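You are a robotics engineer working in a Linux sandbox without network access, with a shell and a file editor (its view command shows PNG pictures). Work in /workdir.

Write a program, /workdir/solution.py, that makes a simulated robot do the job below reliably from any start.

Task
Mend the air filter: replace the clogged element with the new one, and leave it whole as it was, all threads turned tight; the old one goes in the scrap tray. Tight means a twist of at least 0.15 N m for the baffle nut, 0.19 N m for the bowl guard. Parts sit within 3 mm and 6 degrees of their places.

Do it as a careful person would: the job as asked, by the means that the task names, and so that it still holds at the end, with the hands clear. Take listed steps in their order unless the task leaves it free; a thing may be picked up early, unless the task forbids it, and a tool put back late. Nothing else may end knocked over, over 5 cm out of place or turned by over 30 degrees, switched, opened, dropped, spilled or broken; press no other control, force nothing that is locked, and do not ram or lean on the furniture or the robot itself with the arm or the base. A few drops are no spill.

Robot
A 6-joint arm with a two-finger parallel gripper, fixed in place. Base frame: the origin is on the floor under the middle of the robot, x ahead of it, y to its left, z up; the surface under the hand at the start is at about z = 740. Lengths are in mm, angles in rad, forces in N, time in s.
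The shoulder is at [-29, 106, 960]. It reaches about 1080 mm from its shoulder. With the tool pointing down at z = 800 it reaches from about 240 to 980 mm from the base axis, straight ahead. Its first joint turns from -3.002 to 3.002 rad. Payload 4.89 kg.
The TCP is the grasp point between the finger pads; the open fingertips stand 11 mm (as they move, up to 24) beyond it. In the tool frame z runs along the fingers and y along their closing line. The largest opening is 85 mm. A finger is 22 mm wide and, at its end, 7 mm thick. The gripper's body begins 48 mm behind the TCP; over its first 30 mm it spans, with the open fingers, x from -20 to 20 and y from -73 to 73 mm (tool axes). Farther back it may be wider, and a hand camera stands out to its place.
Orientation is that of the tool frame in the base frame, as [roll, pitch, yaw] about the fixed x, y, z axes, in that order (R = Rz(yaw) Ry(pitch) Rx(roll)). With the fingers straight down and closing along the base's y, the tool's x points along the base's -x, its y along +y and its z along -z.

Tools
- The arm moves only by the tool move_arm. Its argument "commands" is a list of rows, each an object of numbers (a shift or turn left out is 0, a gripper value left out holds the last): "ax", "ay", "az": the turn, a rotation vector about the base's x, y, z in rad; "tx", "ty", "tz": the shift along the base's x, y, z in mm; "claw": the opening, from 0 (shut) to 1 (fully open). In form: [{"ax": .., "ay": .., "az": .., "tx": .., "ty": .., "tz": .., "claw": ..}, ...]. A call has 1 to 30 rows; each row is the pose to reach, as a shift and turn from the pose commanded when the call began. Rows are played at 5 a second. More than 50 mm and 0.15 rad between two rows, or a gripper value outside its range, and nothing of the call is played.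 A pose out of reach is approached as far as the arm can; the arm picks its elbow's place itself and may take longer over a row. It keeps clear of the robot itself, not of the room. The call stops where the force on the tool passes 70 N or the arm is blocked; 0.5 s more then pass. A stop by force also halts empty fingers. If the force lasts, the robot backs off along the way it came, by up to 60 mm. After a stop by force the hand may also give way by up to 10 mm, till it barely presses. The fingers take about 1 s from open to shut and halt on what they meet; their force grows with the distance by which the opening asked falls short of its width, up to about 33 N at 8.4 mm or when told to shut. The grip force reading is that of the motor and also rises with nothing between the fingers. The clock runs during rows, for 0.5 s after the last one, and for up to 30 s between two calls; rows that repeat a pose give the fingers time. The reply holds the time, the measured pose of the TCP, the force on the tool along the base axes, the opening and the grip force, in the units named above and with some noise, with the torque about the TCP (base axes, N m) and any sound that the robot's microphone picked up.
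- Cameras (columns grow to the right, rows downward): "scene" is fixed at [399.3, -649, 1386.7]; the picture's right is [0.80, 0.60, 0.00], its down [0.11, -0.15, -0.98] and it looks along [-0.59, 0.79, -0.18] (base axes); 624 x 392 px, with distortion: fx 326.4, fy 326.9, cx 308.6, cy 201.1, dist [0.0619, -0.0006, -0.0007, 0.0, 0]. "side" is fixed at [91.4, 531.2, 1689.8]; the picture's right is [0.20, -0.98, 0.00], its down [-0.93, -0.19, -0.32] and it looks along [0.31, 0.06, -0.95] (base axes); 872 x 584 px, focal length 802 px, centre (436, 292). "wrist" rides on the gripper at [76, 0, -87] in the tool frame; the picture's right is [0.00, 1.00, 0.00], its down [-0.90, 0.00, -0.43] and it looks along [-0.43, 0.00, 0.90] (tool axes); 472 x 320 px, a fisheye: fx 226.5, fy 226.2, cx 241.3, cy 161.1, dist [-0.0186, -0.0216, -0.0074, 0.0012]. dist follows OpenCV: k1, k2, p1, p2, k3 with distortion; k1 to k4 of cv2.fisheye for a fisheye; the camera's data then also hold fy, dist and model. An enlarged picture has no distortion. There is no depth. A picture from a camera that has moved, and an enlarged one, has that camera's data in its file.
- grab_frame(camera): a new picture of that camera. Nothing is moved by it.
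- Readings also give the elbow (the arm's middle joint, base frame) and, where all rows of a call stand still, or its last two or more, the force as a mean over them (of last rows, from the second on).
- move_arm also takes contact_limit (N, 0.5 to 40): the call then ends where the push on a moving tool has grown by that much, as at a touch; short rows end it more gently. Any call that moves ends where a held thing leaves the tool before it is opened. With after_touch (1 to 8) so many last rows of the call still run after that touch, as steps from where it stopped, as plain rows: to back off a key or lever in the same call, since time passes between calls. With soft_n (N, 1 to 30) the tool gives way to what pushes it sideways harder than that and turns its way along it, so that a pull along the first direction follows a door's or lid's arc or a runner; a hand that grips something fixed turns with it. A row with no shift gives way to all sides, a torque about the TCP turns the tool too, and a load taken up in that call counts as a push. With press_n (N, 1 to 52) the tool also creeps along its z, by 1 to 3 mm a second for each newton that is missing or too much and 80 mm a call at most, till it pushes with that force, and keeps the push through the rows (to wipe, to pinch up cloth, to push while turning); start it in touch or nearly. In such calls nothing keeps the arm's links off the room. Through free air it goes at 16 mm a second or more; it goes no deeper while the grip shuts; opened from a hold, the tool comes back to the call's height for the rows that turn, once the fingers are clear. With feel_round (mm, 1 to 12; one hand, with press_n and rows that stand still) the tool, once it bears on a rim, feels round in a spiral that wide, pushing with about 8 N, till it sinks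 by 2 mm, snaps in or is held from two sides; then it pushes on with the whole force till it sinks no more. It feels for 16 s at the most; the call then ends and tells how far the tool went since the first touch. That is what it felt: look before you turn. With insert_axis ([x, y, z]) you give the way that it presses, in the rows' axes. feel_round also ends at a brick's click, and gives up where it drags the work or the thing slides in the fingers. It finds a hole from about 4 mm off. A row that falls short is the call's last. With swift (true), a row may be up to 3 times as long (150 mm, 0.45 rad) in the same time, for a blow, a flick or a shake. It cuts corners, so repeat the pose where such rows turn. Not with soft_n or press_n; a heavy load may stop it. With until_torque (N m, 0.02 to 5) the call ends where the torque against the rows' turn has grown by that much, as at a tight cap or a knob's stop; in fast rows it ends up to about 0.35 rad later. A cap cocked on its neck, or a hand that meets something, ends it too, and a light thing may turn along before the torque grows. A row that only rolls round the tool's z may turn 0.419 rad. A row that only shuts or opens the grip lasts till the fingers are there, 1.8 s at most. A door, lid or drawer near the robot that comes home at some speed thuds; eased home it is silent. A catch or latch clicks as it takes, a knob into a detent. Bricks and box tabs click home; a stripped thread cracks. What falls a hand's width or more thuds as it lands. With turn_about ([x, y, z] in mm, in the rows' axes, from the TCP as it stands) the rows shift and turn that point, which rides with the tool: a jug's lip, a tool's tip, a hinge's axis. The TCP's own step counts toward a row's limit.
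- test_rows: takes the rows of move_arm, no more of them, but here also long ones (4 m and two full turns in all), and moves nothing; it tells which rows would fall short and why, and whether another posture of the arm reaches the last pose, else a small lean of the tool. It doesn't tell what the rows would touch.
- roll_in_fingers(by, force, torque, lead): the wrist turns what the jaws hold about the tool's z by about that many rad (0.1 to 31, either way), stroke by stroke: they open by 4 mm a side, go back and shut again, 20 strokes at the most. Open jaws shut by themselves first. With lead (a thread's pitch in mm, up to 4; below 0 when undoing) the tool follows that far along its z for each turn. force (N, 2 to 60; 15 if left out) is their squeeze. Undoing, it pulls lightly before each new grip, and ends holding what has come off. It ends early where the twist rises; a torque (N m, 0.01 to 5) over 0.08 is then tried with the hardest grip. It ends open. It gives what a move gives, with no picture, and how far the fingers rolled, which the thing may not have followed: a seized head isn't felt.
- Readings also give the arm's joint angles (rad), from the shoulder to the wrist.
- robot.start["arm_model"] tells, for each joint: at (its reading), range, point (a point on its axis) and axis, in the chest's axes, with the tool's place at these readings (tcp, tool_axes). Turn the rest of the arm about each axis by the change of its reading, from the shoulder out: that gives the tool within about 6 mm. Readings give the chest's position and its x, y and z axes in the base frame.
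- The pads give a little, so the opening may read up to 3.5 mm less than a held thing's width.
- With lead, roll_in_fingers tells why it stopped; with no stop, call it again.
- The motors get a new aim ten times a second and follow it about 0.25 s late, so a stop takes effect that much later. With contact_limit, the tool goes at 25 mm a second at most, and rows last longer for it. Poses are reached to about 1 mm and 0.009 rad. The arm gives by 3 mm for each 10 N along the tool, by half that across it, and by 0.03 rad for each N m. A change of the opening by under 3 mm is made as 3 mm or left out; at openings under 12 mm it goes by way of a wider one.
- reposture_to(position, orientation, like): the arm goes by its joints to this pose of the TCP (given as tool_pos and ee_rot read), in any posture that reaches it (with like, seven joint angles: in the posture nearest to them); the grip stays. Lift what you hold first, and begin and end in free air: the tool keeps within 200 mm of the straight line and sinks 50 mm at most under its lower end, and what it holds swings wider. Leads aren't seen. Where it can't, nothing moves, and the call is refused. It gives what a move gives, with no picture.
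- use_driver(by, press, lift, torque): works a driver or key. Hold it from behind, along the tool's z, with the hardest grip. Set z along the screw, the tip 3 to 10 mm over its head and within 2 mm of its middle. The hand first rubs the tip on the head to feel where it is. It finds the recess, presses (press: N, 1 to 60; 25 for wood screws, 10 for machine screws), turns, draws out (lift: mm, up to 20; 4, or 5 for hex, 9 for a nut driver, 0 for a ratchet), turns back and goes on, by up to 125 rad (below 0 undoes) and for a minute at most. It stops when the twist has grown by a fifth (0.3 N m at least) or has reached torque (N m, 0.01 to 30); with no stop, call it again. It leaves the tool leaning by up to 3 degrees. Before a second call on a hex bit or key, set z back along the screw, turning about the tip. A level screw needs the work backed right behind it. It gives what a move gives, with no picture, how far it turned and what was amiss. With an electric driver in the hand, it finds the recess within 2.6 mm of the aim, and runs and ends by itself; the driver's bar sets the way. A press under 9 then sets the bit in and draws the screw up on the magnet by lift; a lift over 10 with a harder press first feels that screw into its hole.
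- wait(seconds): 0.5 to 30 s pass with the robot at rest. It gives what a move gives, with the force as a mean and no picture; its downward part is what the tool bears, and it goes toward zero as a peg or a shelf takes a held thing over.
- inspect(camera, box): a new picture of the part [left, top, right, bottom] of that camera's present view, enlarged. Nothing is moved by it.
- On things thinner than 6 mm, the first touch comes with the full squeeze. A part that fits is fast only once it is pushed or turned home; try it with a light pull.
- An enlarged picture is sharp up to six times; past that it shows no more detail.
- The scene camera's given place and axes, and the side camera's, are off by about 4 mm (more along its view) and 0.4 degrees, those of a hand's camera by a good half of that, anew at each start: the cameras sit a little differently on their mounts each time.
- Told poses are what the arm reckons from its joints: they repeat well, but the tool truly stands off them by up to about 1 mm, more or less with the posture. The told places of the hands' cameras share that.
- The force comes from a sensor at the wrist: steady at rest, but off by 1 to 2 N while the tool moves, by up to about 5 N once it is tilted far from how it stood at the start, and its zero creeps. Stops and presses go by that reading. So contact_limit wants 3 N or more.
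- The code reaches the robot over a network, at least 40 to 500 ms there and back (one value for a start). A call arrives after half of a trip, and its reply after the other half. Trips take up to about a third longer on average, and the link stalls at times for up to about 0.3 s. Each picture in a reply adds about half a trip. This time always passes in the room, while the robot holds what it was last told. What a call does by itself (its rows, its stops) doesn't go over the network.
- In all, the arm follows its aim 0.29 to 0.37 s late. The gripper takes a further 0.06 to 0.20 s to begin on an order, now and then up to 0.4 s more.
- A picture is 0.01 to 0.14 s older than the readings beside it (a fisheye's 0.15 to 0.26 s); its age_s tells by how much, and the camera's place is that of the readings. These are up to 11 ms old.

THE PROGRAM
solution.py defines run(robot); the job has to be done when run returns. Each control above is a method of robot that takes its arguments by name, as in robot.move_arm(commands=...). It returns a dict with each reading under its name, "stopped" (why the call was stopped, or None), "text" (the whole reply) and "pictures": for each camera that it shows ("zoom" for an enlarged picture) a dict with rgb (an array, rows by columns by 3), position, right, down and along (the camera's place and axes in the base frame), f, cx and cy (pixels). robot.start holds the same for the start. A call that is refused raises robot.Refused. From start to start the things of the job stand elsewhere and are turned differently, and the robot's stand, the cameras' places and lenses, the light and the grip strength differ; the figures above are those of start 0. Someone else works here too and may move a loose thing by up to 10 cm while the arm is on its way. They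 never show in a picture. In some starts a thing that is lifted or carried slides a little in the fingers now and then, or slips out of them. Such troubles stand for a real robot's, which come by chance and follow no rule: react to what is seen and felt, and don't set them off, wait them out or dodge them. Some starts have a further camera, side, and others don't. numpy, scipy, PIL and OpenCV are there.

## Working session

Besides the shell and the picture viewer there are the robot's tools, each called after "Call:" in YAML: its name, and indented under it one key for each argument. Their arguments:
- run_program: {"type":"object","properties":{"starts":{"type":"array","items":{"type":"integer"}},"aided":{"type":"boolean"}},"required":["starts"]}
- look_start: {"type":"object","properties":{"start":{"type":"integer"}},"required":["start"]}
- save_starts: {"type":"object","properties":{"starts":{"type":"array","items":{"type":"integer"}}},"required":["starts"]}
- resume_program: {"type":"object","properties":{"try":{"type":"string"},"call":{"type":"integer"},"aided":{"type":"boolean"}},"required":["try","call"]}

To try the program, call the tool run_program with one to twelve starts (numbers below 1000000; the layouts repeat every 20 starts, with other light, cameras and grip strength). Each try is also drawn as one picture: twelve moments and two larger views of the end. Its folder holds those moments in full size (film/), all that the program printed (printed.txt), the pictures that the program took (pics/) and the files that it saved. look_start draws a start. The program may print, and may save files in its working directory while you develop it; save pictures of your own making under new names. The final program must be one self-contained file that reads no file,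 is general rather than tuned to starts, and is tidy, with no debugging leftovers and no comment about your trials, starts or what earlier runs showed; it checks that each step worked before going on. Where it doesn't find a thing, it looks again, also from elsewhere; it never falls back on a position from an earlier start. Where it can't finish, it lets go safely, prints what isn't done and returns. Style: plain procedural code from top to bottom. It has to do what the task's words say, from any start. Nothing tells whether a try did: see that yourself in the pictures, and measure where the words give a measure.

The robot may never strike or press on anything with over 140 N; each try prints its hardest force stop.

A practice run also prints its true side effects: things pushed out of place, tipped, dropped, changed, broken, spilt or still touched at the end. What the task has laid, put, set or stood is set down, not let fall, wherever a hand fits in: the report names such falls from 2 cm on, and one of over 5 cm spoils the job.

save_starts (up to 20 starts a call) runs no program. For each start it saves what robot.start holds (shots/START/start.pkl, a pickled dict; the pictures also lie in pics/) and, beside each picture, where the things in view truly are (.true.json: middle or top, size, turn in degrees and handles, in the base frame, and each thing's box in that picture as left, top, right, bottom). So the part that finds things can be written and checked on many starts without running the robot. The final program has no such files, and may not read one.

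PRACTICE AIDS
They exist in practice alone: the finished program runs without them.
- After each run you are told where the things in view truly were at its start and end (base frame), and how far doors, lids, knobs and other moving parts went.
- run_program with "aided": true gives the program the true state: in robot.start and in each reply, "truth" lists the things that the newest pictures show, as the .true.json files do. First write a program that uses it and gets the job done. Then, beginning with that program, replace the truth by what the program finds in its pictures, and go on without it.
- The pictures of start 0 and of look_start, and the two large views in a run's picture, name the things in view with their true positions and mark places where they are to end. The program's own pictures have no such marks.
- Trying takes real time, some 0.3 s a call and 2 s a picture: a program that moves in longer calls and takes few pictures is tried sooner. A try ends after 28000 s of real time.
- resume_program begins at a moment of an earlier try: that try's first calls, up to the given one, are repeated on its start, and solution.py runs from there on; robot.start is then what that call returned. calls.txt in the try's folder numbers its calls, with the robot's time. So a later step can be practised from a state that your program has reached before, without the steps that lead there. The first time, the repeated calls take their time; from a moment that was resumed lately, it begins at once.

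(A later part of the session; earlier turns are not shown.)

Call:
run_program:
  starts: [108,117,101,103]
  aided: true

```text
start 108: the program ran to its end; ended at 958 s after 242 calls; force stops 0; side effects: none; picture: runs/014_start108/film.png
truly, at the start (base frame, mm): new element middle [462.0, 840.0, 757.0], turned 110.0 degrees; filter bowl middle [407.0, 730.0, 822.0], turned -90.0 degrees; bowl guard middle [407.0, 730.0, 817.0], turned -90.0 degrees; clogged element middle [407.0, 730.0, 809.0], turned -90.0 degrees; filter scrap top [345.0, 594.0, 744.0], turned -79.0 degrees; scrap tray middle [345.0, 594.0, 755.0], turned -79.0 degrees
truly, at the end (base frame, mm): swirl ring middle [407.0, 730.0, 788.0], turned -90.0 degrees; new element middle [407.0, 730.0, 809.0], turned 137.0 degrees; filter bowl middle [407.0, 730.0, 822.0], turned -88.0 degrees; baffle nut middle [407.0, 730.0, 834.0], turned -108.0 degrees; bowl guard middle [407.0, 730.0, 817.0], turned -87.0 degrees; clogged element middle [345.0, 588.0, 761.0], turned -91.0 degrees; filter scrap top [345.0, 594.0, 744.0], turned -79.0 degrees; scrap tray middle [345.0, 594.0, 755.0], turned -79.0 degrees; air filter leaflet middle [656.0, 725.0, 873.0], turned -81.0 degrees; solenoid coil middle [427.0, 1013.0, 754.0], turned -90.0 degrees; solenoid coil middle [502.0, 1013.0, 754.0], turned -90.0 degrees; solenoid coil middle [542.0, 1103.0, 754.0], turned -90.0 degrees
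PROBE baffle nut yaw -107.0 -> -108.0 twist [0.09, 0.16, 0.19, 0.23] 18
PROBE bowl guard yaw -85.0 -> -87.0 twist [0.35, 0.32, 0.34] 3
The filter is mended.

start 117: the program ran to its end; ended at 1000 s after 268 calls; force stops 0; side effects: none; picture: runs/014_start117/film.png
truly, at the start (base frame, mm): swirl ring middle [407.0, 730.0, 788.0], turned -90.0 degrees; new element middle [383.0, 896.0, 757.0], turned -153.0 degrees; filter bowl middle [407.0, 730.0, 822.0], turned -90.0 degrees; bowl guard middle [407.0, 730.0, 817.0], turned -90.0 degrees; clogged element middle [407.0, 730.0, 809.0], turned -90.0 degrees; filter scrap top [292.0, 651.0, 744.0], turned -100.0 degrees
truly, at the end (base frame, mm): swirl ring middle [407.0, 730.0, 788.0], turned -90.0 degrees; new element middle [407.0, 730.0, 809.0], turned -159.0 degrees; filter bowl middle [407.0, 730.0, 822.0], turned -90.0 degrees; baffle nut middle [407.0, 730.0, 834.0], turned -112.0 degrees; bowl guard middle [407.0, 730.0, 817.0], turned -82.0 degrees; clogged element middle [291.0, 641.0, 761.0], turned -88.0 degrees; filter scrap top [292.0, 651.0, 744.0], turned -100.0 degrees; scrap tray middle [292.0, 651.0, 755.0], turned -100.0 degrees; air filter leaflet middle [621.0, 763.0, 873.0], turned -94.0 degrees; solenoid coil middle [427.0, 1013.0, 754.0], turned -90.0 degrees; solenoid coil middle [502.0, 1013.0, 754.0], turned -90.0 degrees; solenoid coil middle [542.0, 1103.0, 754.0], turned -90.0 degrees
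PROBE baffle nut yaw -111.0 -> -112.0 twist [0.13, 0.17, 0.21, 0.24] 24
PROBE bowl guard yaw -80.0 -> -82.0 twist [0.34, 0.31, 0.31] 3
The filter is mended.

start 101: the program ran to its end; ended at 1002 s after 244 calls; force stops 0; side effects: none; picture: runs/014_start101/film.png
truly, at the start (base frame, mm): new element middle [428.0, 658.0, 757.0], turned -64.0 degrees; filter bowl middle [357.0, 730.0, 822.0], turned -90.0 degrees; bowl guard middle [357.0, 730.0, 817.0], turned -90.0 degrees; clogged element middle [357.0, 730.0, 809.0], turned -90.0 degrees; filter scrap top [284.0, 591.0, 744.0], turned -115.0 degrees; scrap tray middle [284.0, 591.0, 755.0], turned -115.0 degrees
truly, at the end (base frame, mm): swirl ring middle [357.0, 730.0, 788.0], turned -90.0 degrees; new element middle [357.0, 730.0, 809.0], turned -14.0 degrees; filter bowl middle [357.0, 730.0, 822.0], turned -90.0 degrees; baffle nut middle [357.0, 730.0, 834.0], turned -107.0 degrees; bowl guard middle [357.0, 730.0, 817.0], turned -75.0 degrees; clogged element middle [285.0, 590.0, 761.0], turned -89.0 degrees; filter scrap top [284.0, 591.0, 744.0], turned -115.0 degrees; scrap tray middle [284.0, 591.0, 755.0], turned -115.0 degrees; air filter leaflet middle [617.0, 742.0, 873.0], turned -105.0 degrees; solenoid coil middle [377.0, 1013.0, 754.0], turned -90.0 degrees; solenoid coil middle [452.0, 1013.0, 754.0], turned -90.0 degrees; solenoid coil middle [492.0, 1103.0, 754.0], turned -90.0 degrees
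PROBE baffle nut yaw -107.0 -> -107.0 twist [0.14, 0.14, 0.25, 0.25] 22
PROBE bowl guard yaw -73.0 -> -75.0 twist [0.25, 0.35, 0.35] 3
The filter is mended.

start 103: the program ran to its end; ended at 967 s after 235 calls; force stops 0; side effects: none; picture: runs/014_start103/film.png
truly, at the start (base frame, mm): swirl ring middle [630.0, -407.0, 788.0], turned -180.0 degrees; new element middle [781.0, -400.0, 757.0], turned -106.0 degrees; filter bowl middle [630.0, -407.0, 822.0], turned 180.0 degrees; bowl guard middle [630.0, -407.0, 817.0], turned 180.0 degrees; clogged element middle [630.0, -407.0, 809.0], turned -180.0 degrees; filter scrap top [459.0, -414.0, 744.0], turned 162.0 degrees; scrap tray middle [459.0, -414.0, 755.0], turned 162.0 degrees
truly, at the end (base frame, mm): swirl ring middle [630.0, -407.0, 788.0], turned 180.0 degrees; new element middle [630.0, -408.0, 809.0], turned -113.0 degrees; filter bowl middle [630.0, -408.0, 822.0], turned 180.0 degrees; baffle nut middle [630.0, -407.0, 834.0], turned 148.0 degrees; bowl guard middle [630.0, -407.0, 817.0], turned -179.0 degrees; clogged element middle [454.0, -412.0, 761.0], turned 169.0 degrees; filter scrap top [459.0, -414.0, 744.0], turned 162.0 degrees; scrap tray middle [459.0, -414.0, 755.0], turned 162.0 degrees; air filter leaflet middle [640.0, -673.0, 873.0], turned -174.0 degrees; solenoid coil middle [913.0, -427.0, 754.0], turned -180.0 degrees; solenoid coil middle [913.0, -502.0, 754.0], turned -180.0 degrees; solenoid coil middle [1003.0, -542.0, 754.0], turned -180.0 degrees
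PROBE baffle nut yaw 150.0 -> 148.0 twist [0.2, 0.14, 0.22, 0.29] 24
PROBE bowl guard yaw -177.0 -> -179.0 twist [0.34, 0.37, 0.35] 3
The filter is mended.
```

```bash
cd /workdir; wc dev/main.py; cat -n dev/main.py | sed -n 1,330p
```

```text
  790  4227 34405 dev/main.py
     1	"""Replace the clogged element of the air filter, working from the hand camera.
     2	
     3	Guard, bowl and nut come off and are stood on free mat, the clogged element goes into the scrap
     4	tray, and the filter is built up again round the new element. Every step begins with a look, so
     5	a step that suffers a setback is simply begun again. Lengths are in mm, angles in rad.
     6	"""
     7	import cv2
     8	import numpy as np
     9	from scipy.optimize import least_squares
    10	from scipy.spatial.transform import Rotation
    11	
    12	BENCH = 740.0
    13	OVERHEAD = BENCH + 340
    14	UP = np.array([0.0, 0.0, 1.0])
    15	FINGERS_DOWN = Rotation.from_euler("xyz", [np.pi, 0, np.pi])
    16	MAT_RGB = np.array([0.44, 0.59, 0.53], np.float32)
    17	TRAY_SIDE, TRAY_RIM, TRAY_FLOOR = 110, 30, 4
    18	
    19	# The plan of the room on which things are sought and obstacles are drawn.
    20	CELL = 3.0
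    21	PLAN = np.dstack(np.meshgrid(*[np.arange(-1200, 1200, CELL)] * 2))
    22	
    23	# A part's place is that of its foot, the middle of its lower face.
    24	#   seat: the foot's height over the bench in the whole filter; over: what the foot has to clear
    25	#   grip: the TCP's height over the foot; width: the opening when it is held there
    26	#   travel: the length of its thread; twist: how tight it is made, in N m
    27	#   rims: arcs seen from above as (radius, height, from, to), in degrees from the camera's side
    28	GUARD, BOWL, NUT, OLD, NEW = "bowl guard", "filter bowl", "baffle nut", "clogged element", "new element"
    29	ELEMENT = dict(radius=12.5, height=34, seat=52, over=98, grip=34, width=24, claw=0.55,
    30	               rims=[(12.5, 33, 100, 180), (5.5, 32, 0, 180), (12.5, 0.7, 0, 65)])
    31	PARTS = {
    32	    GUARD: dict(colour="blue", radius=29, height=78, seat=38, over=120, grip=72, width=47, claw=0.9,
    33	                pitch=2, travel=6, twist=0.3,
    34	                rims=[(24, 76, 100, 180), (6.5, 78, 0, 180), (28.7, 1, 0, 65)]),
    35	    BOWL: dict(colour="pale", radius=22, height=76, seat=44, over=102, grip=64, width=39, claw=0.75,
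    36	               rims=[(19, 64.6, 100, 180), (4.4, 75, 0, 180), (19.2, 64, 0, 80)]),
    37	    NUT: dict(colour="black", radius=15, height=16, seat=86, over=98, grip=29.5, width=23, claw=0.55,
    38	              pitch=1, travel=6, twist=0.25,
    39	              rims=[(12, 15.6, 100, 180), (4.3, 16, 0, 180), (14.5, 0.2, 0, 65)]),
    40	    OLD: dict(ELEMENT, colour="brown"),
    41	    NEW: dict(ELEMENT, colour="white"),
    42	}
    43	
    44	state = {}
    45	
    46	
    47	class Setback(Exception):
    48	    """A check has failed; the step has to be begun again."""
    49	
    50	
    51	def at(place, z):
    52	    return np.array([place[0], place[1], z], float)
    53	
    54	
    55	def distance(a, b):
    56	    return float(np.linalg.norm(np.subtract(a[:2], b[:2])))
    57	
    58	
    59	def bearing(place):
    60	    """The direction from the arm's first joint to a place."""
    61	    return float(np.arctan2(place[1] - state["base"][1], place[0] - state["base"][0]))
    62	
    63	
    64	def heading(angle):
    65	    return np.array([np.cos(angle), np.sin(angle), 0.0])
    66	
    67	
    68	# ---------------------------------------------------------------- pictures
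    69	
    70	def camera(picture, error=None):
    71	    """A picture's eye point and axes, corrected by the error of the camera's mounting."""
    72	    error = state["mount error"] if error is None else error
    73	    axes = np.column_stack([picture["right"], picture["down"], picture["along"]])
    74	    return picture["position"] + axes @ error[:3], axes @ Rotation.from_rotvec(error[3:]).as_matrix()
    75	
    76	
    77	def project(picture, points):
    78	    eye, axes = camera(picture)
    79	    x, y, z = np.moveaxis((points - eye) @ axes, -1, 0)
    80	    if picture.get("model") == "fisheye":
    81	        off_axis = np.hypot(x, y) + 1e-9
    82	        angle = np.minimum(np.arctan2(off_axis, z), 1.35)
    83	        scale = angle * np.polyval([*picture["dist"][::-1], 1], angle ** 2) / off_axis
    84	    else:
    85	        scale = 1 / z
    86	    return np.stack([picture["cx"] + picture["f"] * scale * x,
    87	                     picture["cy"] + picture.get("fy", picture["f"]) * scale * y], -1)
    88	
    89	
    90	def sample(picture, image, points):
    91	    """The values of an image made from the picture at a table of points in space."""
    92	    return cv2.remap(image.astype(np.float32), project(picture, points).astype(np.float32), None,
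    93	                     cv2.INTER_LINEAR)
    94	
    95	
    96	def plan_view(picture, image, z):
    97	    return sample(picture, image, np.dstack([PLAN, np.full(PLAN.shape[:2], z)]))
    98	
    99	
   100	def wide_picture():
   101	    state["wide"] = state["robot"].grab_frame(camera="wrist")["pictures"]["wrist"]
   102	    state["wide pose"] = tool_pose()
   103	    return state["wide"]
   104	
   105	
   106	def close_up(point, reach):
   107	    """An enlarged picture of what lies within reach of a point, or None if that is out of view."""
   108	    (then, turn_then), (now, turn_now) = state["wide pose"], tool_pose()
   109	    seen_as = then + (turn_then * turn_now.inv()).apply(point - now)
   110	    wide = state["wide"]
   111	    pixel = project(wide, seen_as)
   112	    size = np.array(wide["rgb"].shape[1::-1])
   113	    if np.any(pixel < 10) or np.any(pixel > size - 10):
   114	        return None
   115	    half = max(30, wide["f"] * reach / np.linalg.norm(seen_as - wide["position"]))
   116	    box = np.r_[np.maximum(pixel - half, 0), np.minimum(pixel + half, size)]
   117	    return state["robot"].inspect(camera="wrist", box=[int(edge) for edge in box])["pictures"]["zoom"]
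   118	
   119	
   120	def colours(picture):
   121	    """Masks of the colours that matter, with the green mat as the reference for light and tint."""
   122	    rgb = cv2.GaussianBlur(picture["rgb"].astype(np.float32) / 255, (0, 0), 0.7)
   123	    hue, saturation, value = cv2.split(cv2.cvtColor(rgb, cv2.COLOR_RGB2HSV))
   124	    green = (hue > 120) & (hue < 190) & (saturation > 0.1) & (saturation < 0.5) & (value > 0.2)
   125	    if picture.get("model") == "fisheye" and green.mean() > 0.03:
   126	        state["mat rgb"] = np.median(rgb[green], axis=0)
   127	    hue, saturation, value = cv2.split(cv2.cvtColor(rgb * MAT_RGB / state["mat rgb"], cv2.COLOR_RGB2HSV))
   128	    return {
   129	        "mat": (hue > 130) & (hue < 185) & (saturation > 0.15) & (saturation < 0.5) & (value > 0.22),
   130	        "yellow": (hue > 45) & (hue <= 130) & (saturation > 0.2) & (value > 0.45),
   131	        "red": ((hue < 10) | (hue > 340)) & (saturation > 0.35) & (value > 0.25),
   132	        "blue": (hue > 198) & (hue < 235) & (saturation > 0.36) & (value > 0.25),
   133	        "brown": (hue >= 10) & (hue < 42) & (saturation > 0.25) & (value < 0.7),
   134	        "pale": (hue > 150) & (hue < 205) & (saturation > 0.07) & (saturation < 0.205) & (value > 0.45),
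   135	        "white": (saturation < 0.16) & (value > 0.5),
   136	        "black": (value < 0.25) | ((saturation < 0.2) & (value < 0.45)),
   137	    }
   138	
   139	
   140	# ---------------------------------------------------------------- finding things
   141	
   142	def edge_tensor(picture, blur):
   143	    image = cv2.GaussianBlur(np.log(picture["rgb"].astype(np.float32) + 25), (0, 0), blur)
   144	    dx = cv2.Sobel(image, cv2.CV_32F, 1, 0) * blur / 8
   145	    dy = cv2.Sobel(image, cv2.CV_32F, 0, 1) * blur / 8
   146	    return np.dstack([(dx * dx).sum(2), (dx * dy).sum(2), (dy * dy).sum(2)])
   147	
   148	
   149	def rim_points(name, towards):
   150	    """Points of an upright part's visible rims, from its foot, and the rims' directions there."""
   151	    points, tangents = [], []
   152	    for radius, height, first, last in PARTS[name]["rims"]:
   153	        angle = np.radians(np.linspace(first, last, 16))
   154	        angle = towards + np.r_[angle, -angle]
   155	        points.append(np.column_stack([radius * np.cos(angle), radius * np.sin(angle), height + 0 * angle]))
   156	        tangents.append(np.column_stack([-np.sin(angle), np.cos(angle), 0 * angle]))
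   157	    return np.vstack(points), np.vstack(tangents)
   158	
   159	
   160	def fit_rims(picture, name, foot, span, depth):
   161	    """The foot, within span sideways and depth in height, at which the rims lie best on edges.
   162	
   163	    Also gives how well each rim matches there, from 0 to 1.
   164	    """
   165	    eye = camera(picture)[0]
   166	    ray = foot + UP * PARTS[name]["height"] - eye
   167	    pixels_per_mm = picture["f"] / np.linalg.norm(ray)
   168	    step = min(span / 8, 1.5)
   169	    while True:
   170	        points, tangents = rim_points(name, np.arctan2(eye[1] - foot[1], eye[0] - foot[0]))
   171	        along = project(picture, foot + points + tangents / 10) - project(picture, foot + points)
   172	        u, v = (along / np.linalg.norm(along, axis=1, keepdims=True)).T
   173	        shifts = np.arange(-span, span + step / 2, step)
   174	        x, y, z = [a.reshape(-1, 1) for a in np.meshgrid(shifts, shifts, np.linspace(-depth, depth, 9 if depth else 1))]
   175	        feet = foot + np.hstack([x, y, 0 * z]) + z * ray / ray[2]
   176	        tensor = sample(picture, edge_tensor(picture, max(1.5, 0.8 * step * pixels_per_mm)), feet[:, None] + points)
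   177	        across = tensor[..., 0] * v * v - 2 * tensor[..., 1] * u * v + tensor[..., 2] * u * u
   178	        strength = np.sqrt(tensor[..., 0] + tensor[..., 2]) + 1e-6
   179	        match = (across / strength ** 2) ** 2 * strength / (strength + 0.04)
   180	        best = match.mean(1).argmax()
   181	        foot = feet[best]
   182	        if step < 0.15:
   183	            return foot, match[best].reshape(len(PARTS[name]["rims"]), -1).mean(1)
   184	        span, step, depth = 1.6 * step, 0.4 * step, 0.4 * depth
   185	
   186	
   187	def recognise(picture, name, guess, span, depth):
   188	    """The foot of the part if the close-up shows it upright near the guess, else None."""
   189	    part = PARTS[name]
   190	    foot, match = fit_rims(picture, name, guess, span, depth)
   191	    radius, height = part["rims"][0][:2]
   192	    face = np.array([[foot + UP * height + 0.75 * radius * heading(a) for a in np.linspace(0, 6.2, 24)]])
   193	    coloured = sample(picture, colours(picture)[part["colour"]], face).mean()
   194	    if match.mean() > 0.48 and match.min() > 0.3 and (coloured > 0.3 or name == BOWL):
   195	        return foot
   196	    return None
   197	
   198	
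   199	def measure(name, guess, span=8, depth=0):
   200	    part = PARTS[name]
   201	    picture = close_up(guess + UP * 0.6 * part["height"], part["radius"] + 0.25 * part["height"] + span + 4)
   202	    return None if picture is None else recognise(picture, name, guess, span, depth)
   203	
   204	
   205	def disc_sum(image, radius):
   206	    size = 2 * int(round(radius / CELL)) + 1
   207	    return cv2.filter2D(image, -1, cv2.getStructuringElement(cv2.MORPH_ELLIPSE, (size, size)).astype(np.float32))
   208	
   209	
   210	def ring_mean(image, inner, outer):
   211	    ones = np.ones((1, 1), np.float32)
   212	    return (disc_sum(image, outer) - disc_sum(image, inner)) / (disc_sum(ones, outer) - disc_sum(ones, inner))
   213	
   214	
   215	def likely_places(picture, name, z, near=None):
   216	    """Where patches of the part's colour and size stand out from the mat, likeliest first."""
   217	    part = PARTS[name]
   218	    masks = colours(picture)
   219	    radius, height = part["rims"][0][:2]
   220	    top, middle, bottom = [plan_view(picture, masks[part["colour"]], z + share * height) for share in (1, 0.5, 0)]
   221	    inside = ring_mean(0.6 * top + 0.2 * middle + 0.2 * bottom, 0, radius)
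   222	    around = ring_mean(plan_view(picture, masks["mat"], z + height / 2) - middle, 1.6 * radius, 2.8 * radius)
   223	    score = inside * (1 + around) * (inside > 0.3)
   224	    if near is not None:
   225	        away = np.linalg.norm(PLAN - near[:2], axis=2)
   226	        score *= np.clip(1.2 - (away / 330) ** 2, 0, 1)
   227	    places = []
   228	    while len(places) < 3 and score.max() > 0.45:
   229	        places.append(at(PLAN[np.unravel_index(score.argmax(), score.shape)], z))
   230	        score[np.linalg.norm(PLAN - places[-1][:2], axis=2) < 2.5 * radius] = 0
   231	    return places
   232	
   233	
   234	def find_tray(picture):
   235	    """The corners of the red scrap tray by the filter, or None if not all of it is in view."""
   236	    red = plan_view(picture, colours(picture)["red"], BENCH + TRAY_RIM) > 0.5
   237	    red &= np.linalg.norm(PLAN - state["filter"][:2], axis=2) < 400
   238	    count, labels, stats, _ = cv2.connectedComponentsWithStats(red.astype(np.uint8))
   239	    for label in 1 + np.argsort(-stats[1:, cv2.CC_STAT_AREA])[:3]:
   240	        box = cv2.minAreaRect(PLAN[labels == label].astype(np.float32))
   241	        if all(abs(side - TRAY_SIDE - 3) < 13 for side in box[1]):
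   242	            return cv2.boxPoints(box).astype(float)
   243	    return None
   244	
   245	
   246	# ---------------------------------------------------------------- room to move
   247	
   248	def cell(points):
   249	    return np.clip(np.round((np.asarray(points)[..., :2] - PLAN[0, 0]) / CELL).astype(int), 0, len(PLAN) - 1)
   250	
   251	
   252	def map_bench(pictures):
   253	    """Give a height to all that stays where it is. What is not seen to be mat counts as a steep hill."""
   254	    free = np.zeros(PLAN.shape[:2], np.uint8)
   255	    for picture in pictures:
   256	        masks = colours(picture)
   257	        free |= plan_view(picture, masks["mat"] | masks["yellow"], BENCH) > 0.5
   258	    cv2.fillConvexPoly(free, cell(state["tray"] + 0.3 * (state["tray"] - state["tray"].mean(0))), 1)
   259	    cv2.circle(free, cell(state["places"][NEW]).tolist(), int(24 / CELL), 1, -1)
   260	    taken = cv2.morphologyEx(1 - free, cv2.MORPH_OPEN, np.ones((3, 3), np.uint8))
   261	    state["fixtures"] = np.minimum(20 * taken + 2 * CELL * cv2.distanceTransform(taken, cv2.DIST_L2, 5), 280)
   262	    near_filter = np.linalg.norm(PLAN - state["filter"][:2], axis=2) < 75
   263	    state["fixtures"][near_filter] = np.minimum(state["fixtures"][near_filter], PARTS[OLD]["seat"])
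   264	
   265	
   266	def obstacles(without):
   267	    """The height over the bench of everything but the named part."""
   268	    heights = state["fixtures"].copy()
   269	    layer = np.zeros_like(heights)
   270	    cv2.fillConvexPoly(layer, cell(state["tray"]), TRAY_RIM)
   271	    discs = [(state["filter"], 8, PARTS[OLD]["over"])]
   272	    discs += [(foot, PARTS[name]["radius"], foot[2] + PARTS[name]["height"] - BENCH)
   273	              for name, foot in state["places"].items() if name != without]
   274	    for place, radius, height in sorted(discs, key=lambda disc: disc[2]):
   275	        cv2.circle(layer, cell(place).tolist(), int(np.ceil(radius / CELL)), float(height), -1)
   276	    return np.maximum(heights, layer)
   277	
   278	
   279	def grown(heights, margin):
   280	    size = 2 * int(margin / CELL) + 1
   281	    return cv2.dilate(heights, cv2.getStructuringElement(cv2.MORPH_ELLIPSE, (size, size)))
   282	
   283	
   284	def hand_points(opening):
   285	    """Points of the fingers, the gripper's body and the camera, in the tool frame."""
   286	    half = opening / 2
   287	    boxes = [((-11, 11), (half, half + 8), 22), ((-13, 13), (half, half + 22), -10),
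   288	             ((-20, 20), (0, 73), -48), ((-45, 45), (0, 45), -78), ((55, 100), (0, 25), -72)]
   289	    return np.array([(x, side * y, z) for xs, ys, z in boxes for side in (-1, 1)
   290	                     for x in np.linspace(*xs, 4) for y in np.linspace(*ys, 6)])
   291	
   292	
   293	def overlap(heights, points):
   294	    """How far the deepest of the points lies under the top of the obstacles."""
   295	    column, row = cell(points).T
   296	    return float((BENCH + heights[row, column] - points[:, 2]).max())
   297	
   298	
   299	def free_spot(name):
   300	    """A place on the mat with room for the hand round the part, near the filter and well in reach."""
   301	    room = CELL * cv2.distanceTransform((obstacles(name) == 0).astype(np.uint8), cv2.DIST_L2, 5)
   302	    reach = np.linalg.norm(PLAN - state["base"], axis=2)
   303	    cost = (np.linalg.norm(PLAN - state["filter"][:2], axis=2) + 8 * np.maximum(70 - room, 0)
   304	            + 3 * np.maximum(np.abs(reach - 600) - 200, 0))
   305	    cost[(room < PARTS[name]["radius"] + 20) | (np.abs(reach - 600) > 260)] = np.inf
   306	    if np.isinf(cost.min()):
   307	        raise Setback("there is no free place on the mat")
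   308	    return at(PLAN[np.unravel_index(cost.argmin(), cost.shape)], BENCH)
   309	
   310	
   311	# ---------------------------------------------------------------- moving
   312	
   313	def orientation(yaw, lean):
   314	    """The tool with its camera on the side opposite to the yaw, its fingers leaning towards the yaw."""
   315	    return Rotation.from_euler("yz", [-lean, yaw]) * FINGERS_DOWN
   316	
   317	
   318	def tool_pose():
   319	    return np.array(state["reply"]["tool_pos"]), Rotation.from_euler("xyz", state["reply"]["ee_rot"])
   320	
   321	
   322	def aim_as_measured():
   323	    """Take the measured pose for the commanded one, with the yaw counted as the wrist has turned."""
   324	    state["aim"], state["turn"] = tool_pose()
   325	    _, closing, fingers = state["turn"].as_matrix().T
   326	    yaw = np.arctan2(-closing[0], closing[1])
   327	    joints = state["reply"]["joint angles"]
   328	    state["yaw"] = yaw + 2 * np.pi * round((joints[0] - joints[-1] - yaw) / (2 * np.pi))
   329	    lean = np.arctan2(fingers @ heading(yaw), -fingers[2])
   330	    state["lean"] = lean if abs(lean) > 0.06 else 0.0
```

```bash
cd /workdir; cat -n dev/main.py | sed -n 330,800p
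```

```text
   330	    state["lean"] = lean if abs(lean) > 0.06 else 0.0
   331	
   332	
   333	def holds(name):
   334	    return abs(state["reply"]["finger_gap"] - PARTS[name]["width"]) < 4.5
   335	
   336	
   337	def check_hold():
   338	    name = state["held"]
   339	    if name and not holds(name):
   340	        state["held"] = None
   341	        state["places"][name] = at(tool_pose()[0], BENCH)
   342	        raise Setback(f"the {name} has slipped out of the fingers")
   343	
   344	
   345	def row(position, turn):
   346	    values = np.r_[position - state["aim"], (turn * state["turn"].inv()).as_rotvec()]
   347	    return dict(zip(("tx", "ty", "tz", "ax", "ay", "az"), map(float, values)))
   348	
   349	
   350	def move(position, yaw=None, lean=None, step=35, **options):
   351	    """Go straight to a pose and come to rest there. Tells whether a touch ended the move."""
   352	    start = np.r_[state["aim"], state["yaw"], state["lean"]]
   353	    end = np.r_[position, start[3] if yaw is None else yaw, start[4] if lean is None else lean]
   354	    count = 1 + int(max(np.linalg.norm((end - start)[:3]) / step, np.linalg.norm((end - start)[3:]) / 0.1))
   355	    poses = list(np.linspace(start, end, count + 1)[1:])
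   356	    for first in range(0, count, 28):
   357	        piece = poses[first:first + 28]
   358	        rows = [row(pose[:3], orientation(*pose[3:])) for pose in piece + piece[-1:] * 2]
   359	        state["reply"] = state["robot"].move_arm(commands=rows, **options)
   360	        aim, state["yaw"], state["lean"] = piece[-1][:3], *piece[-1][3:]
   361	        missed = tool_pose()[0] - aim
   362	        state["aim"], state["turn"] = aim + 0.3 * missed, orientation(state["yaw"], state["lean"])
   363	        if state["reply"]["stopped"] or np.linalg.norm(missed) > 3:
   364	            aim_as_measured()
   365	        check_hold()
   366	        if state["reply"]["stopped"]:
   367	            return True
   368	    return False
   369	
   370	
   371	def set_claw(claw):
   372	    state["reply"] = state["robot"].move_arm(commands=[dict(claw=claw)])
   373	
   374	
   375	def travel(position, yaw=None, lean=0.0):
   376	    """Go up, across and down to a pose, just high enough for the hand and its load to clear everything."""
   377	    yaw = bearing(position) if yaw is None else yaw
   378	    points = hand_points(state["reply"]["finger_gap"])
   379	    if state["held"]:
   380	        part = PARTS[state["held"]]
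   381	        points = np.vstack([points] + [UP * part["grip"] + share * part["radius"] * heading(angle)
   382	                                       for share in (0, 0.5, 1) for angle in np.linspace(0, 6.2, 12)])
   383	    heights = grown(obstacles(state["held"]), 12)
   384	    path = np.linspace(np.r_[at(state["aim"], 0), state["yaw"], state["lean"]], np.r_[at(position, 0), yaw, lean], 40)
   385	    clear = 15 + max(overlap(heights, pose[:3] + orientation(*pose[3:]).apply(points)) for pose in path)
   386	    level = max(clear, min(state["aim"][2], position[2]))
   387	    route = [(at(state["aim"], level), None, None)] if state["aim"][2] < level - 1 else []
   388	    route += [(at(position, max(level, position[2])), yaw, lean)]
   389	    route += [(position, yaw, lean)] if position[2] < level - 1 else []
   390	    for pose in route:
   391	        if move(*pose):
   392	            raise Setback("the arm was stopped on its way")
   393	
   394	
   395	def in_reach(positions, turn):
   396	    rows = [row(position, turn) for position in positions]
   397	    return not state["robot"].test_rows(commands=rows).get("would fall short")
   398	
   399	
   400	# ---------------------------------------------------------------- looking about
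   401	
   402	def viewpoints():
   403	    """Poses from which the bench round the filter is seen, the best one first."""
   404	    centre, yaw = state["filter"], bearing(state["filter"])
   405	    return [(at(centre - back * heading(yaw) + side * heading(yaw + np.pi / 2), BENCH + height), yaw + turn)
   406	            for back, side, height, turn in ((60, 0, 300, 0), (10, 0, 290, 1.2), (10, 0, 290, -1.2),
   407	                                             (200, 0, 300, 0), (60, 150, 300, 0), (60, -150, 300, 0))]
   408	
   409	
   410	def calibrate(guess):
   411	    """Look at the guard from several sides; that gives its axis and the error of the camera's mounting."""
   412	    yaw = bearing(guess)
   413	    top = guess[2] + PARTS[GUARD]["height"]
   414	    state["mount error"] = np.zeros(6)
   415	    views = []
   416	    for turn, height in ((0, 105), (2.1, 60), (0, 60), (-2.1, 60), (0, 20)):
   417	        move(at(guess, top + height), yaw + turn)
   418	        picture = close_up(guess + UP * 47, 60)
   419	        foot = recognise(picture, GUARD, guess, 8, 8)
   420	        if foot is not None:
   421	            eye, axes = camera(picture)
   422	            views.append((picture, (foot + UP * PARTS[GUARD]["height"] - eye) @ axes))
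   423	            guess = at(foot, guess[2]) if len(views) == 1 else guess
   424	    if len(views) < 4:
   425	        raise Setback("the filter was not seen clearly enough")
   426	
   427	    def misfit(unknown):
   428	        terms = [unknown[:3] / 2.5, unknown[3:6] / 0.005]
   429	        for picture, seen in views:
   430	            eye, axes = camera(picture, unknown[:6])
   431	            off = (at(unknown[6:], top) - eye) @ axes - seen
   432	            terms.append(4 * off - 3 * seen * (off @ seen) / (seen @ seen))
   433	        return np.concatenate(terms)
   434	
   435	    solution = least_squares(misfit, np.r_[np.zeros(6), guess[:2]]).x
   436	    state["mount error"], state["filter"] = solution[:6], at(solution[6:], BENCH)
   437	
   438	
   439	def find_filter():
   440	    """Fly over the green mat until the blue guard is seen, and measure it."""
   441	    mat = plan_view(state["wide"], colours(state["wide"])["mat"], BENCH) > 0.5
   442	    mat &= np.linalg.norm(PLAN - state["base"], axis=2) < 900
   443	    first = bearing(np.median(PLAN[mat], axis=0) if mat.any() else state["aim"])
   444	    seat = BENCH + PARTS[GUARD]["seat"]
   445	    move(at(state["aim"], OVERHEAD))
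   446	    for yaw in np.clip(first + np.array([0, 0.4, 0.8, -0.4, -0.8, -1.4, -2, 1.4, 2]), -1.9, 1.9):
   447	        for angle in np.linspace(bearing(state["aim"]), yaw, 2 + int(abs(yaw - bearing(state["aim"]))))[1:]:
   448	            move(at(state["base"], OVERHEAD) + 620 * heading(angle), angle, 0)
   449	        for guess in likely_places(wide_picture(), GUARD, seat):
   450	            foot = measure(GUARD, guess, 24)
   451	            if foot is not None and distance(foot, state["base"]) < 880:
   452	                move(at(foot, BENCH + 290), bearing(foot))
   453	                calibrate(foot)
   454	                for name in (GUARD, BOWL, NUT, OLD):
   455	                    state["places"][name] = seat_of(name)
   456	                return
   457	    raise Setback("the filter was not found")
   458	
   459	
   460	def seat_of(name):
   461	    return state["filter"] + UP * PARTS[name]["seat"]
   462	
   463	
   464	def spot_part(picture, name):
   465	    """Note where a part stands on the bench, if the wide picture shows it. Tells whether it does."""
   466	    for guess in likely_places(picture, name, BENCH, state["places"].get(name, state["filter"])):
   467	        foot = measure(name, guess, 0.6 * PARTS[name]["radius"] + 4)
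   468	        if foot is not None:
   469	            state["places"][name] = foot
   470	            return True
   471	    return False
   472	
   473	
   474	def survey():
   475	    """Find the scrap tray and the new element, and map the bench."""
   476	    pictures = []
   477	    move(at(state["aim"], BENCH + 300))
   478	    for position, yaw in viewpoints():
   479	        move(position, yaw)
   480	        pictures.append(wide_picture())
   481	        if state["tray"] is None:
   482	            state["tray"] = find_tray(pictures[-1])
   483	        if NEW not in state["places"]:
   484	            spot_part(pictures[-1], NEW)
   485	        if len(pictures) >= 4 and state["tray"] is not None and NEW in state["places"]:
   486	            map_bench(pictures)
   487	            return
   488	    raise Setback("the scrap tray or the new element was not found")
   489	
   490	
   491	def look_round():
   492	    """See from above whether the tray and the loose parts are still where they were."""
   493	    travel(*viewpoints()[0])
   494	    picture = wide_picture()
   495	    tray = find_tray(picture)
   496	    if tray is not None:
   497	        state["tray"] = tray
   498	    for name, foot in list(state["places"].items()):
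   499	        if foot[2] == BENCH and all(distance(foot, place) > 15 for place in likely_places(picture, name, BENCH, foot)):
   500	            spot_part(picture, name)
   501	
   502	
   503	def search(name):
   504	    for position, yaw in viewpoints():
   505	        travel(position, yaw)
   506	        if spot_part(wide_picture(), name):
   507	            return
   508	    raise Setback(f"the {name} was not found")
   509	
   510	
   511	def on_filter(name, turns=(0, 0.9, -0.9)):
   512	    """The foot of the part if it is seen on the filter from any of these sides, else None."""
   513	    seat = seat_of(name)
   514	    for turn in turns:
   515	        travel(seat + UP * (PARTS[name]["height"] + 60), bearing(seat) + turn)
   516	        foot = measure(name, seat + UP * 4, 8, 9)
   517	        if foot is not None:
   518	            return foot
   519	    return None
   520	
   521	
   522	# ---------------------------------------------------------------- handling the parts
   523	
   524	def close_on(name):
   525	    set_claw(0)
   526	    if not holds(name):
   527	        raise Setback(f"the fingers have missed the {name}")
   528	    state["held"] = name
   529	
   530	
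   531	def let_go(name):
   532	    state["held"] = None
   533	    set_claw(PARTS[name]["claw"])
   534	
   535	
   536	def roll(name, direction, **options):
   537	    """Turn a part along the whole of its thread. Tells why that ended, if anything ended it."""
   538	    part = PARTS[name]
   539	    state["held"] = None
   540	    rolled = 0
   541	    while rolled < 2 * np.pi * (part["travel"] + 4) / part["pitch"]:
   542	        state["reply"] = state["robot"].roll_in_fingers(by=direction * 30, lead=direction * part["pitch"], **options)
   543	        aim_as_measured()
   544	        if state["reply"]["stopped"]:
   545	            return state["reply"]["stopped"]
   546	        rolled += max(abs(state["reply"]["fingers rolled"]), 3)
   547	    return ""
   548	
   549	
   550	def seated(name, foot):
   551	    slack = 2 if "pitch" in PARTS[name] else 3.5
   552	    return foot is not None and distance(foot, state["filter"]) < 3.5 and abs(foot[2] - seat_of(name)[2]) < slack
   553	
   554	
   555	def reach_down(name, foot):
   556	    """Lower the open fingers round a part that is on the filter."""
   557	    foot = seat_of(name) if seated(name, foot) else foot
   558	    set_claw(PARTS[name]["claw"])
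   559	    if move(foot + UP * PARTS[name]["grip"], step=5, contact_limit=6):
   560	        raise Setback(f"the fingers met something on their way to the {name}")
   561	
   562	
   563	def lift_off(name, foot):
   564	    """Take a part that is on the filter, undoing its thread if it has one, and lift it clear."""
   565	    part = PARTS[name]
   566	    reach_down(name, foot)
   567	    if "pitch" in part and "come off" not in roll(name, -1, force=40):
   568	        raise Setback(f"the {name} has not come off its thread")
   569	    close_on(name)
   570	    if move(at(state["aim"], BENCH + part["over"] + part["grip"] + 15), step=5, contact_limit=15):
   571	        let_go(name)
   572	        raise Setback(f"the {name} is stuck")
   573	
   574	
   575	def choose_grasp(name, foot):
   576	    """The yaw and lean at which the hand has room round a standing part and the arm reaches it."""
   577	    part = PARTS[name]
   578	    heights = obstacles(name)
   579	    maps = [grown(heights, margin) for margin in (3, 9, 15)]
   580	    points = hand_points(85 * part["claw"])
   581	    options = []
   582	    for lean in (0, 0.1, 0.2, 0.3, 0.45, 0.6):
   583	        for turn in np.linspace(-1.5, 1.5, 13) if lean == 0 else np.linspace(-0.75, 0.75, 7):
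   584	            pose = orientation(bearing(foot) + turn, lean)
   585	            hand = grasp_point(name, foot, pose) + pose.apply(points)
   586	            crowding = sum(max(overlap(heights, hand), 0) for heights in maps)
   587	            options.append((crowding + 4 * abs(turn) + (40 + 20 * lean if lean else 0), bearing(foot) + turn, lean))
   588	    too_far = []
   589	    for _, yaw, lean in sorted(options):
   590	        gain = lean * np.cos(yaw - bearing(foot))
   591	        if all(gain > tried + 0.02 for tried in too_far):
   592	            point = grasp_point(name, foot, orientation(yaw, lean)) + 10 * heading(bearing(foot))
   593	            if in_reach([point + UP * 100, point], orientation(yaw, lean)):
   594	                return yaw, lean
   595	            too_far.append(gain)
   596	    raise Setback(f"the {name} is out of reach")
   597	
   598	
   599	def grasp_point(name, foot, turn):
   600	    """The TCP that lays the fingertips on a standing part as an upright grasp would."""
   601	    return foot + UP * (PARTS[name]["grip"] - 18) - 18 * turn.apply(UP) + UP * 11 * abs(turn.apply([1, 0, 0])[2])
   602	
   603	
   604	def pick_up(name):
   605	    """Grasp a part that stands on the bench, if it is where it was last seen. Tells whether it was."""
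   606	    part = PARTS[name]
   607	    foot = state["places"][name]
   608	    yaw, lean = choose_grasp(name, foot)
   609	    turn = orientation(yaw, lean)
   610	    set_claw(part["claw"])
   611	    travel(grasp_point(name, foot, turn) + UP * 55, yaw, lean)
   612	    foot = measure(name, foot)
   613	    if foot is None:
   614	        return False
   615	    state["places"][name] = foot
   616	    point = grasp_point(name, foot, turn)
   617	    move(point + UP * 40)
   618	    touched = move(point, step=5, contact_limit=5)
   619	    seen = None if touched else measure(name, foot)
   620	    if seen is None or distance(seen, foot) > 3:
   621	        move(at(state["aim"], point[2] + 55))
   622	        return False
   623	    close_on(name)
   624	    return True
   625	
   626	
   627	def set_down(name, place, yaw=None):
   628	    """Lower the held part until it stands at a place, let go and draw the hand up."""
   629	    point = grasp_point(name, place, orientation(bearing(place) if yaw is None else yaw, state["lean"]))
   630	    yaw = bearing(place) if yaw is None else yaw
   631	    travel(point + UP * 45, yaw, state["lean"])
   632	    if not move(point + UP * 14, step=5, contact_limit=5):
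   633	        move(point - UP * 10, step=2, contact_limit=4)
   634	    if abs(state["aim"][2] - point[2]) > 9:
   635	        move(at(state["aim"], point[2] + 55))
   636	        raise Setback(f"the {name} found nothing fit to stand on")
   637	    let_go(name)
   638	    state["places"][name] = place
   639	    move(at(state["aim"], point[2] + 55))
   640	
   641	
   642	def fetch(name):
   643	    """End with the part upright in the downward hand. A far one is first stood nearer."""
   644	    for _ in range(6):
   645	        if not pick_up(name):
   646	            search(name)
   647	        elif state["lean"]:
   648	            set_down(name, free_spot(name))
   649	        else:
   650	            return
   651	    raise Setback(f"the {name} could not be picked up")
   652	
   653	
   654	def lower_onto_filter(name):
   655	    """Line the held part up by how it is seen to sit in the fingers, and lower it as far as it goes."""
   656	    part = PARTS[name]
   657	    home = seat_of(name) + UP * part.get("travel", 0)
   658	    travel(state["filter"] + UP * (part["over"] + part["grip"] + 15))
   659	    foot = measure(name, tool_pose()[0] - UP * part["grip"], 6, 10)
   660	    if foot is None:
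   661	        raise Setback(f"the {name} sits askew in the fingers")
   662	    point = home + tool_pose()[0] - foot
   663	    move(at(point, point[2] - home[2] + BENCH + part["over"] + 3))
   664	    if not move(point + UP * 5, step=4, contact_limit=6):
   665	        move(point - UP * 5, step=1.5, contact_limit=5)
   666	    if state["aim"][2] > point[2] + 3.5:
   667	        move(at(state["aim"], BENCH + part["over"] + part["grip"] + 15), step=5)
   668	        raise Setback(f"the {name} would not go down to its place")
   669	
   670	
   671	# ---------------------------------------------------------------- the steps of the job
   672	
   673	def take_off(name):
   674	    look_round()
   675	    foot = on_filter(name)
   676	    if foot is not None:
   677	        state["places"][name] = foot
   678	        lift_off(name, foot)
   679	        set_down(name, free_spot(name))
   680	    if foot is None or measure(name, state["places"][name]) is None:
   681	        search(name)
   682	
   683	
   684	def old_element_in_tray():
   685	    for position, yaw in viewpoints():
   686	        travel(position, yaw)
   687	        picture = wide_picture()
   688	        tray = find_tray(picture)
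   689	        if tray is not None:
   690	            state["tray"] = tray
   691	            inside = cv2.fillConvexPoly(np.zeros(PLAN.shape[:2], np.float32), cell(tray), 1)
   692	            brown = plan_view(picture, colours(picture)["brown"], BENCH + 20)
   693	            return (inside * ring_mean(brown, 0, 10)).max() > 0.5
   694	    raise Setback("the scrap tray was not found")
   695	
   696	
   697	def scrap_old_element():
   698	    foot = on_filter(OLD)
   699	    if foot is not None:
   700	        state["places"][OLD] = foot
   701	        lift_off(OLD, foot)
   702	    elif not old_element_in_tray():
   703	        search(OLD)
   704	        fetch(OLD)
   705	    if state["held"]:
   706	        for _ in range(4):
   707	            middle = at(state["tray"].mean(0), BENCH + TRAY_FLOOR)
   708	            travel(middle - 60 * heading(bearing(middle)) + UP * 150)
   709	            tray = find_tray(wide_picture())
   710	            if tray is None:
   711	                look_round()
   712	            else:
   713	                state["tray"] = tray
   714	                if distance(tray.mean(0), middle) < 10:
   715	                    break
   716	        middle = at(state["tray"].mean(0), BENCH + TRAY_FLOOR)
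   717	        set_down(OLD, middle, choose_grasp(OLD, middle)[0])
   718	        if not old_element_in_tray():
   719	            raise Setback("the clogged element is not in the scrap tray")
   720	    state["places"].pop(OLD, None)
   721	
   722	
   723	def put_on(name):
   724	    part = PARTS[name]
   725	    foot = on_filter(name) if name in state["begun"] else None
   726	    state["begun"].add(name)
   727	    if foot is None:
   728	        look_round()
   729	        fetch(name)
   730	        lower_onto_filter(name)
   731	    elif seated(name, foot):
   732	        reach_down(name, foot)
   733	    else:
   734	        lift_off(name, foot)
   735	        lower_onto_filter(name)
   736	    state["places"][name] = seat_of(name)
   737	    if "pitch" in part and "rose to the torque" not in roll(name, 1, force=15, torque=part["twist"]):
   738	        raise Setback(f"the {name} has not come tight")
   739	    let_go(name)
   740	    if not seated(name, on_filter(name)):
   741	        raise Setback(f"the {name} is not in its place")
   742	
   743	
   744	def free_the_hand():
   745	    """Stand what is held on the mat, open the fingers and go up."""
   746	    name = state["held"]
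   747	    for _ in range(3):
   748	        if state["held"]:
   749	            try:
   750	                look_round()
   751	                set_down(name, free_spot(name))
   752	            except Setback:
   753	                pass
   754	    state["held"] = None
   755	    set_claw(min(1, state["reply"]["finger_gap"] / 85 + 0.25))
   756	    move(at(state["aim"], max(state["aim"][2], BENCH + 190)))
   757	
   758	
   759	def run(robot):
   760	    state.clear()
   761	    state.update({"robot": robot, "reply": robot.start, "wide": robot.start["pictures"]["wrist"],
   762	                  "base": np.add(robot.start["chest position"], robot.start["arm_model"]["point"][0])[:2],
   763	                  "mount error": np.zeros(6), "mat rgb": MAT_RGB,
   764	                  "places": {}, "tray": None, "held": None, "begun": set()})
   765	    aim_as_measured()
   766	    steps = [
   767	        ("find the filter", find_filter),
   768	        ("find the tray and the new element", survey),
   769	        ("take off the bowl guard", take_off, GUARD),
   770	        ("take off the bowl", take_off, BOWL),
   771	        ("take off the baffle nut", take_off, NUT),
   772	        ("scrap the clogged element", scrap_old_element),
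   773	        ("put on the new element", put_on, NEW),
   774	        ("screw on the baffle nut", put_on, NUT),
   775	        ("put on the bowl", put_on, BOWL),
   776	        ("screw on the bowl guard", put_on, GUARD),
   777	    ]
   778	    for number, (title, step, *arguments) in enumerate(steps):
   779	        for _ in range(5):
   780	            try:
   781	                step(*arguments)
   782	                break
   783	            except (Setback, robot.Refused) as setback:
   784	                print(f"{title}: {setback}")
   785	                free_the_hand()
   786	        else:
   787	            print("Not done: " + "; ".join(later[0] for later in steps[number:]))
   788	            return
   789	    free_the_hand()
   790	    print("The filter is mended.")
```

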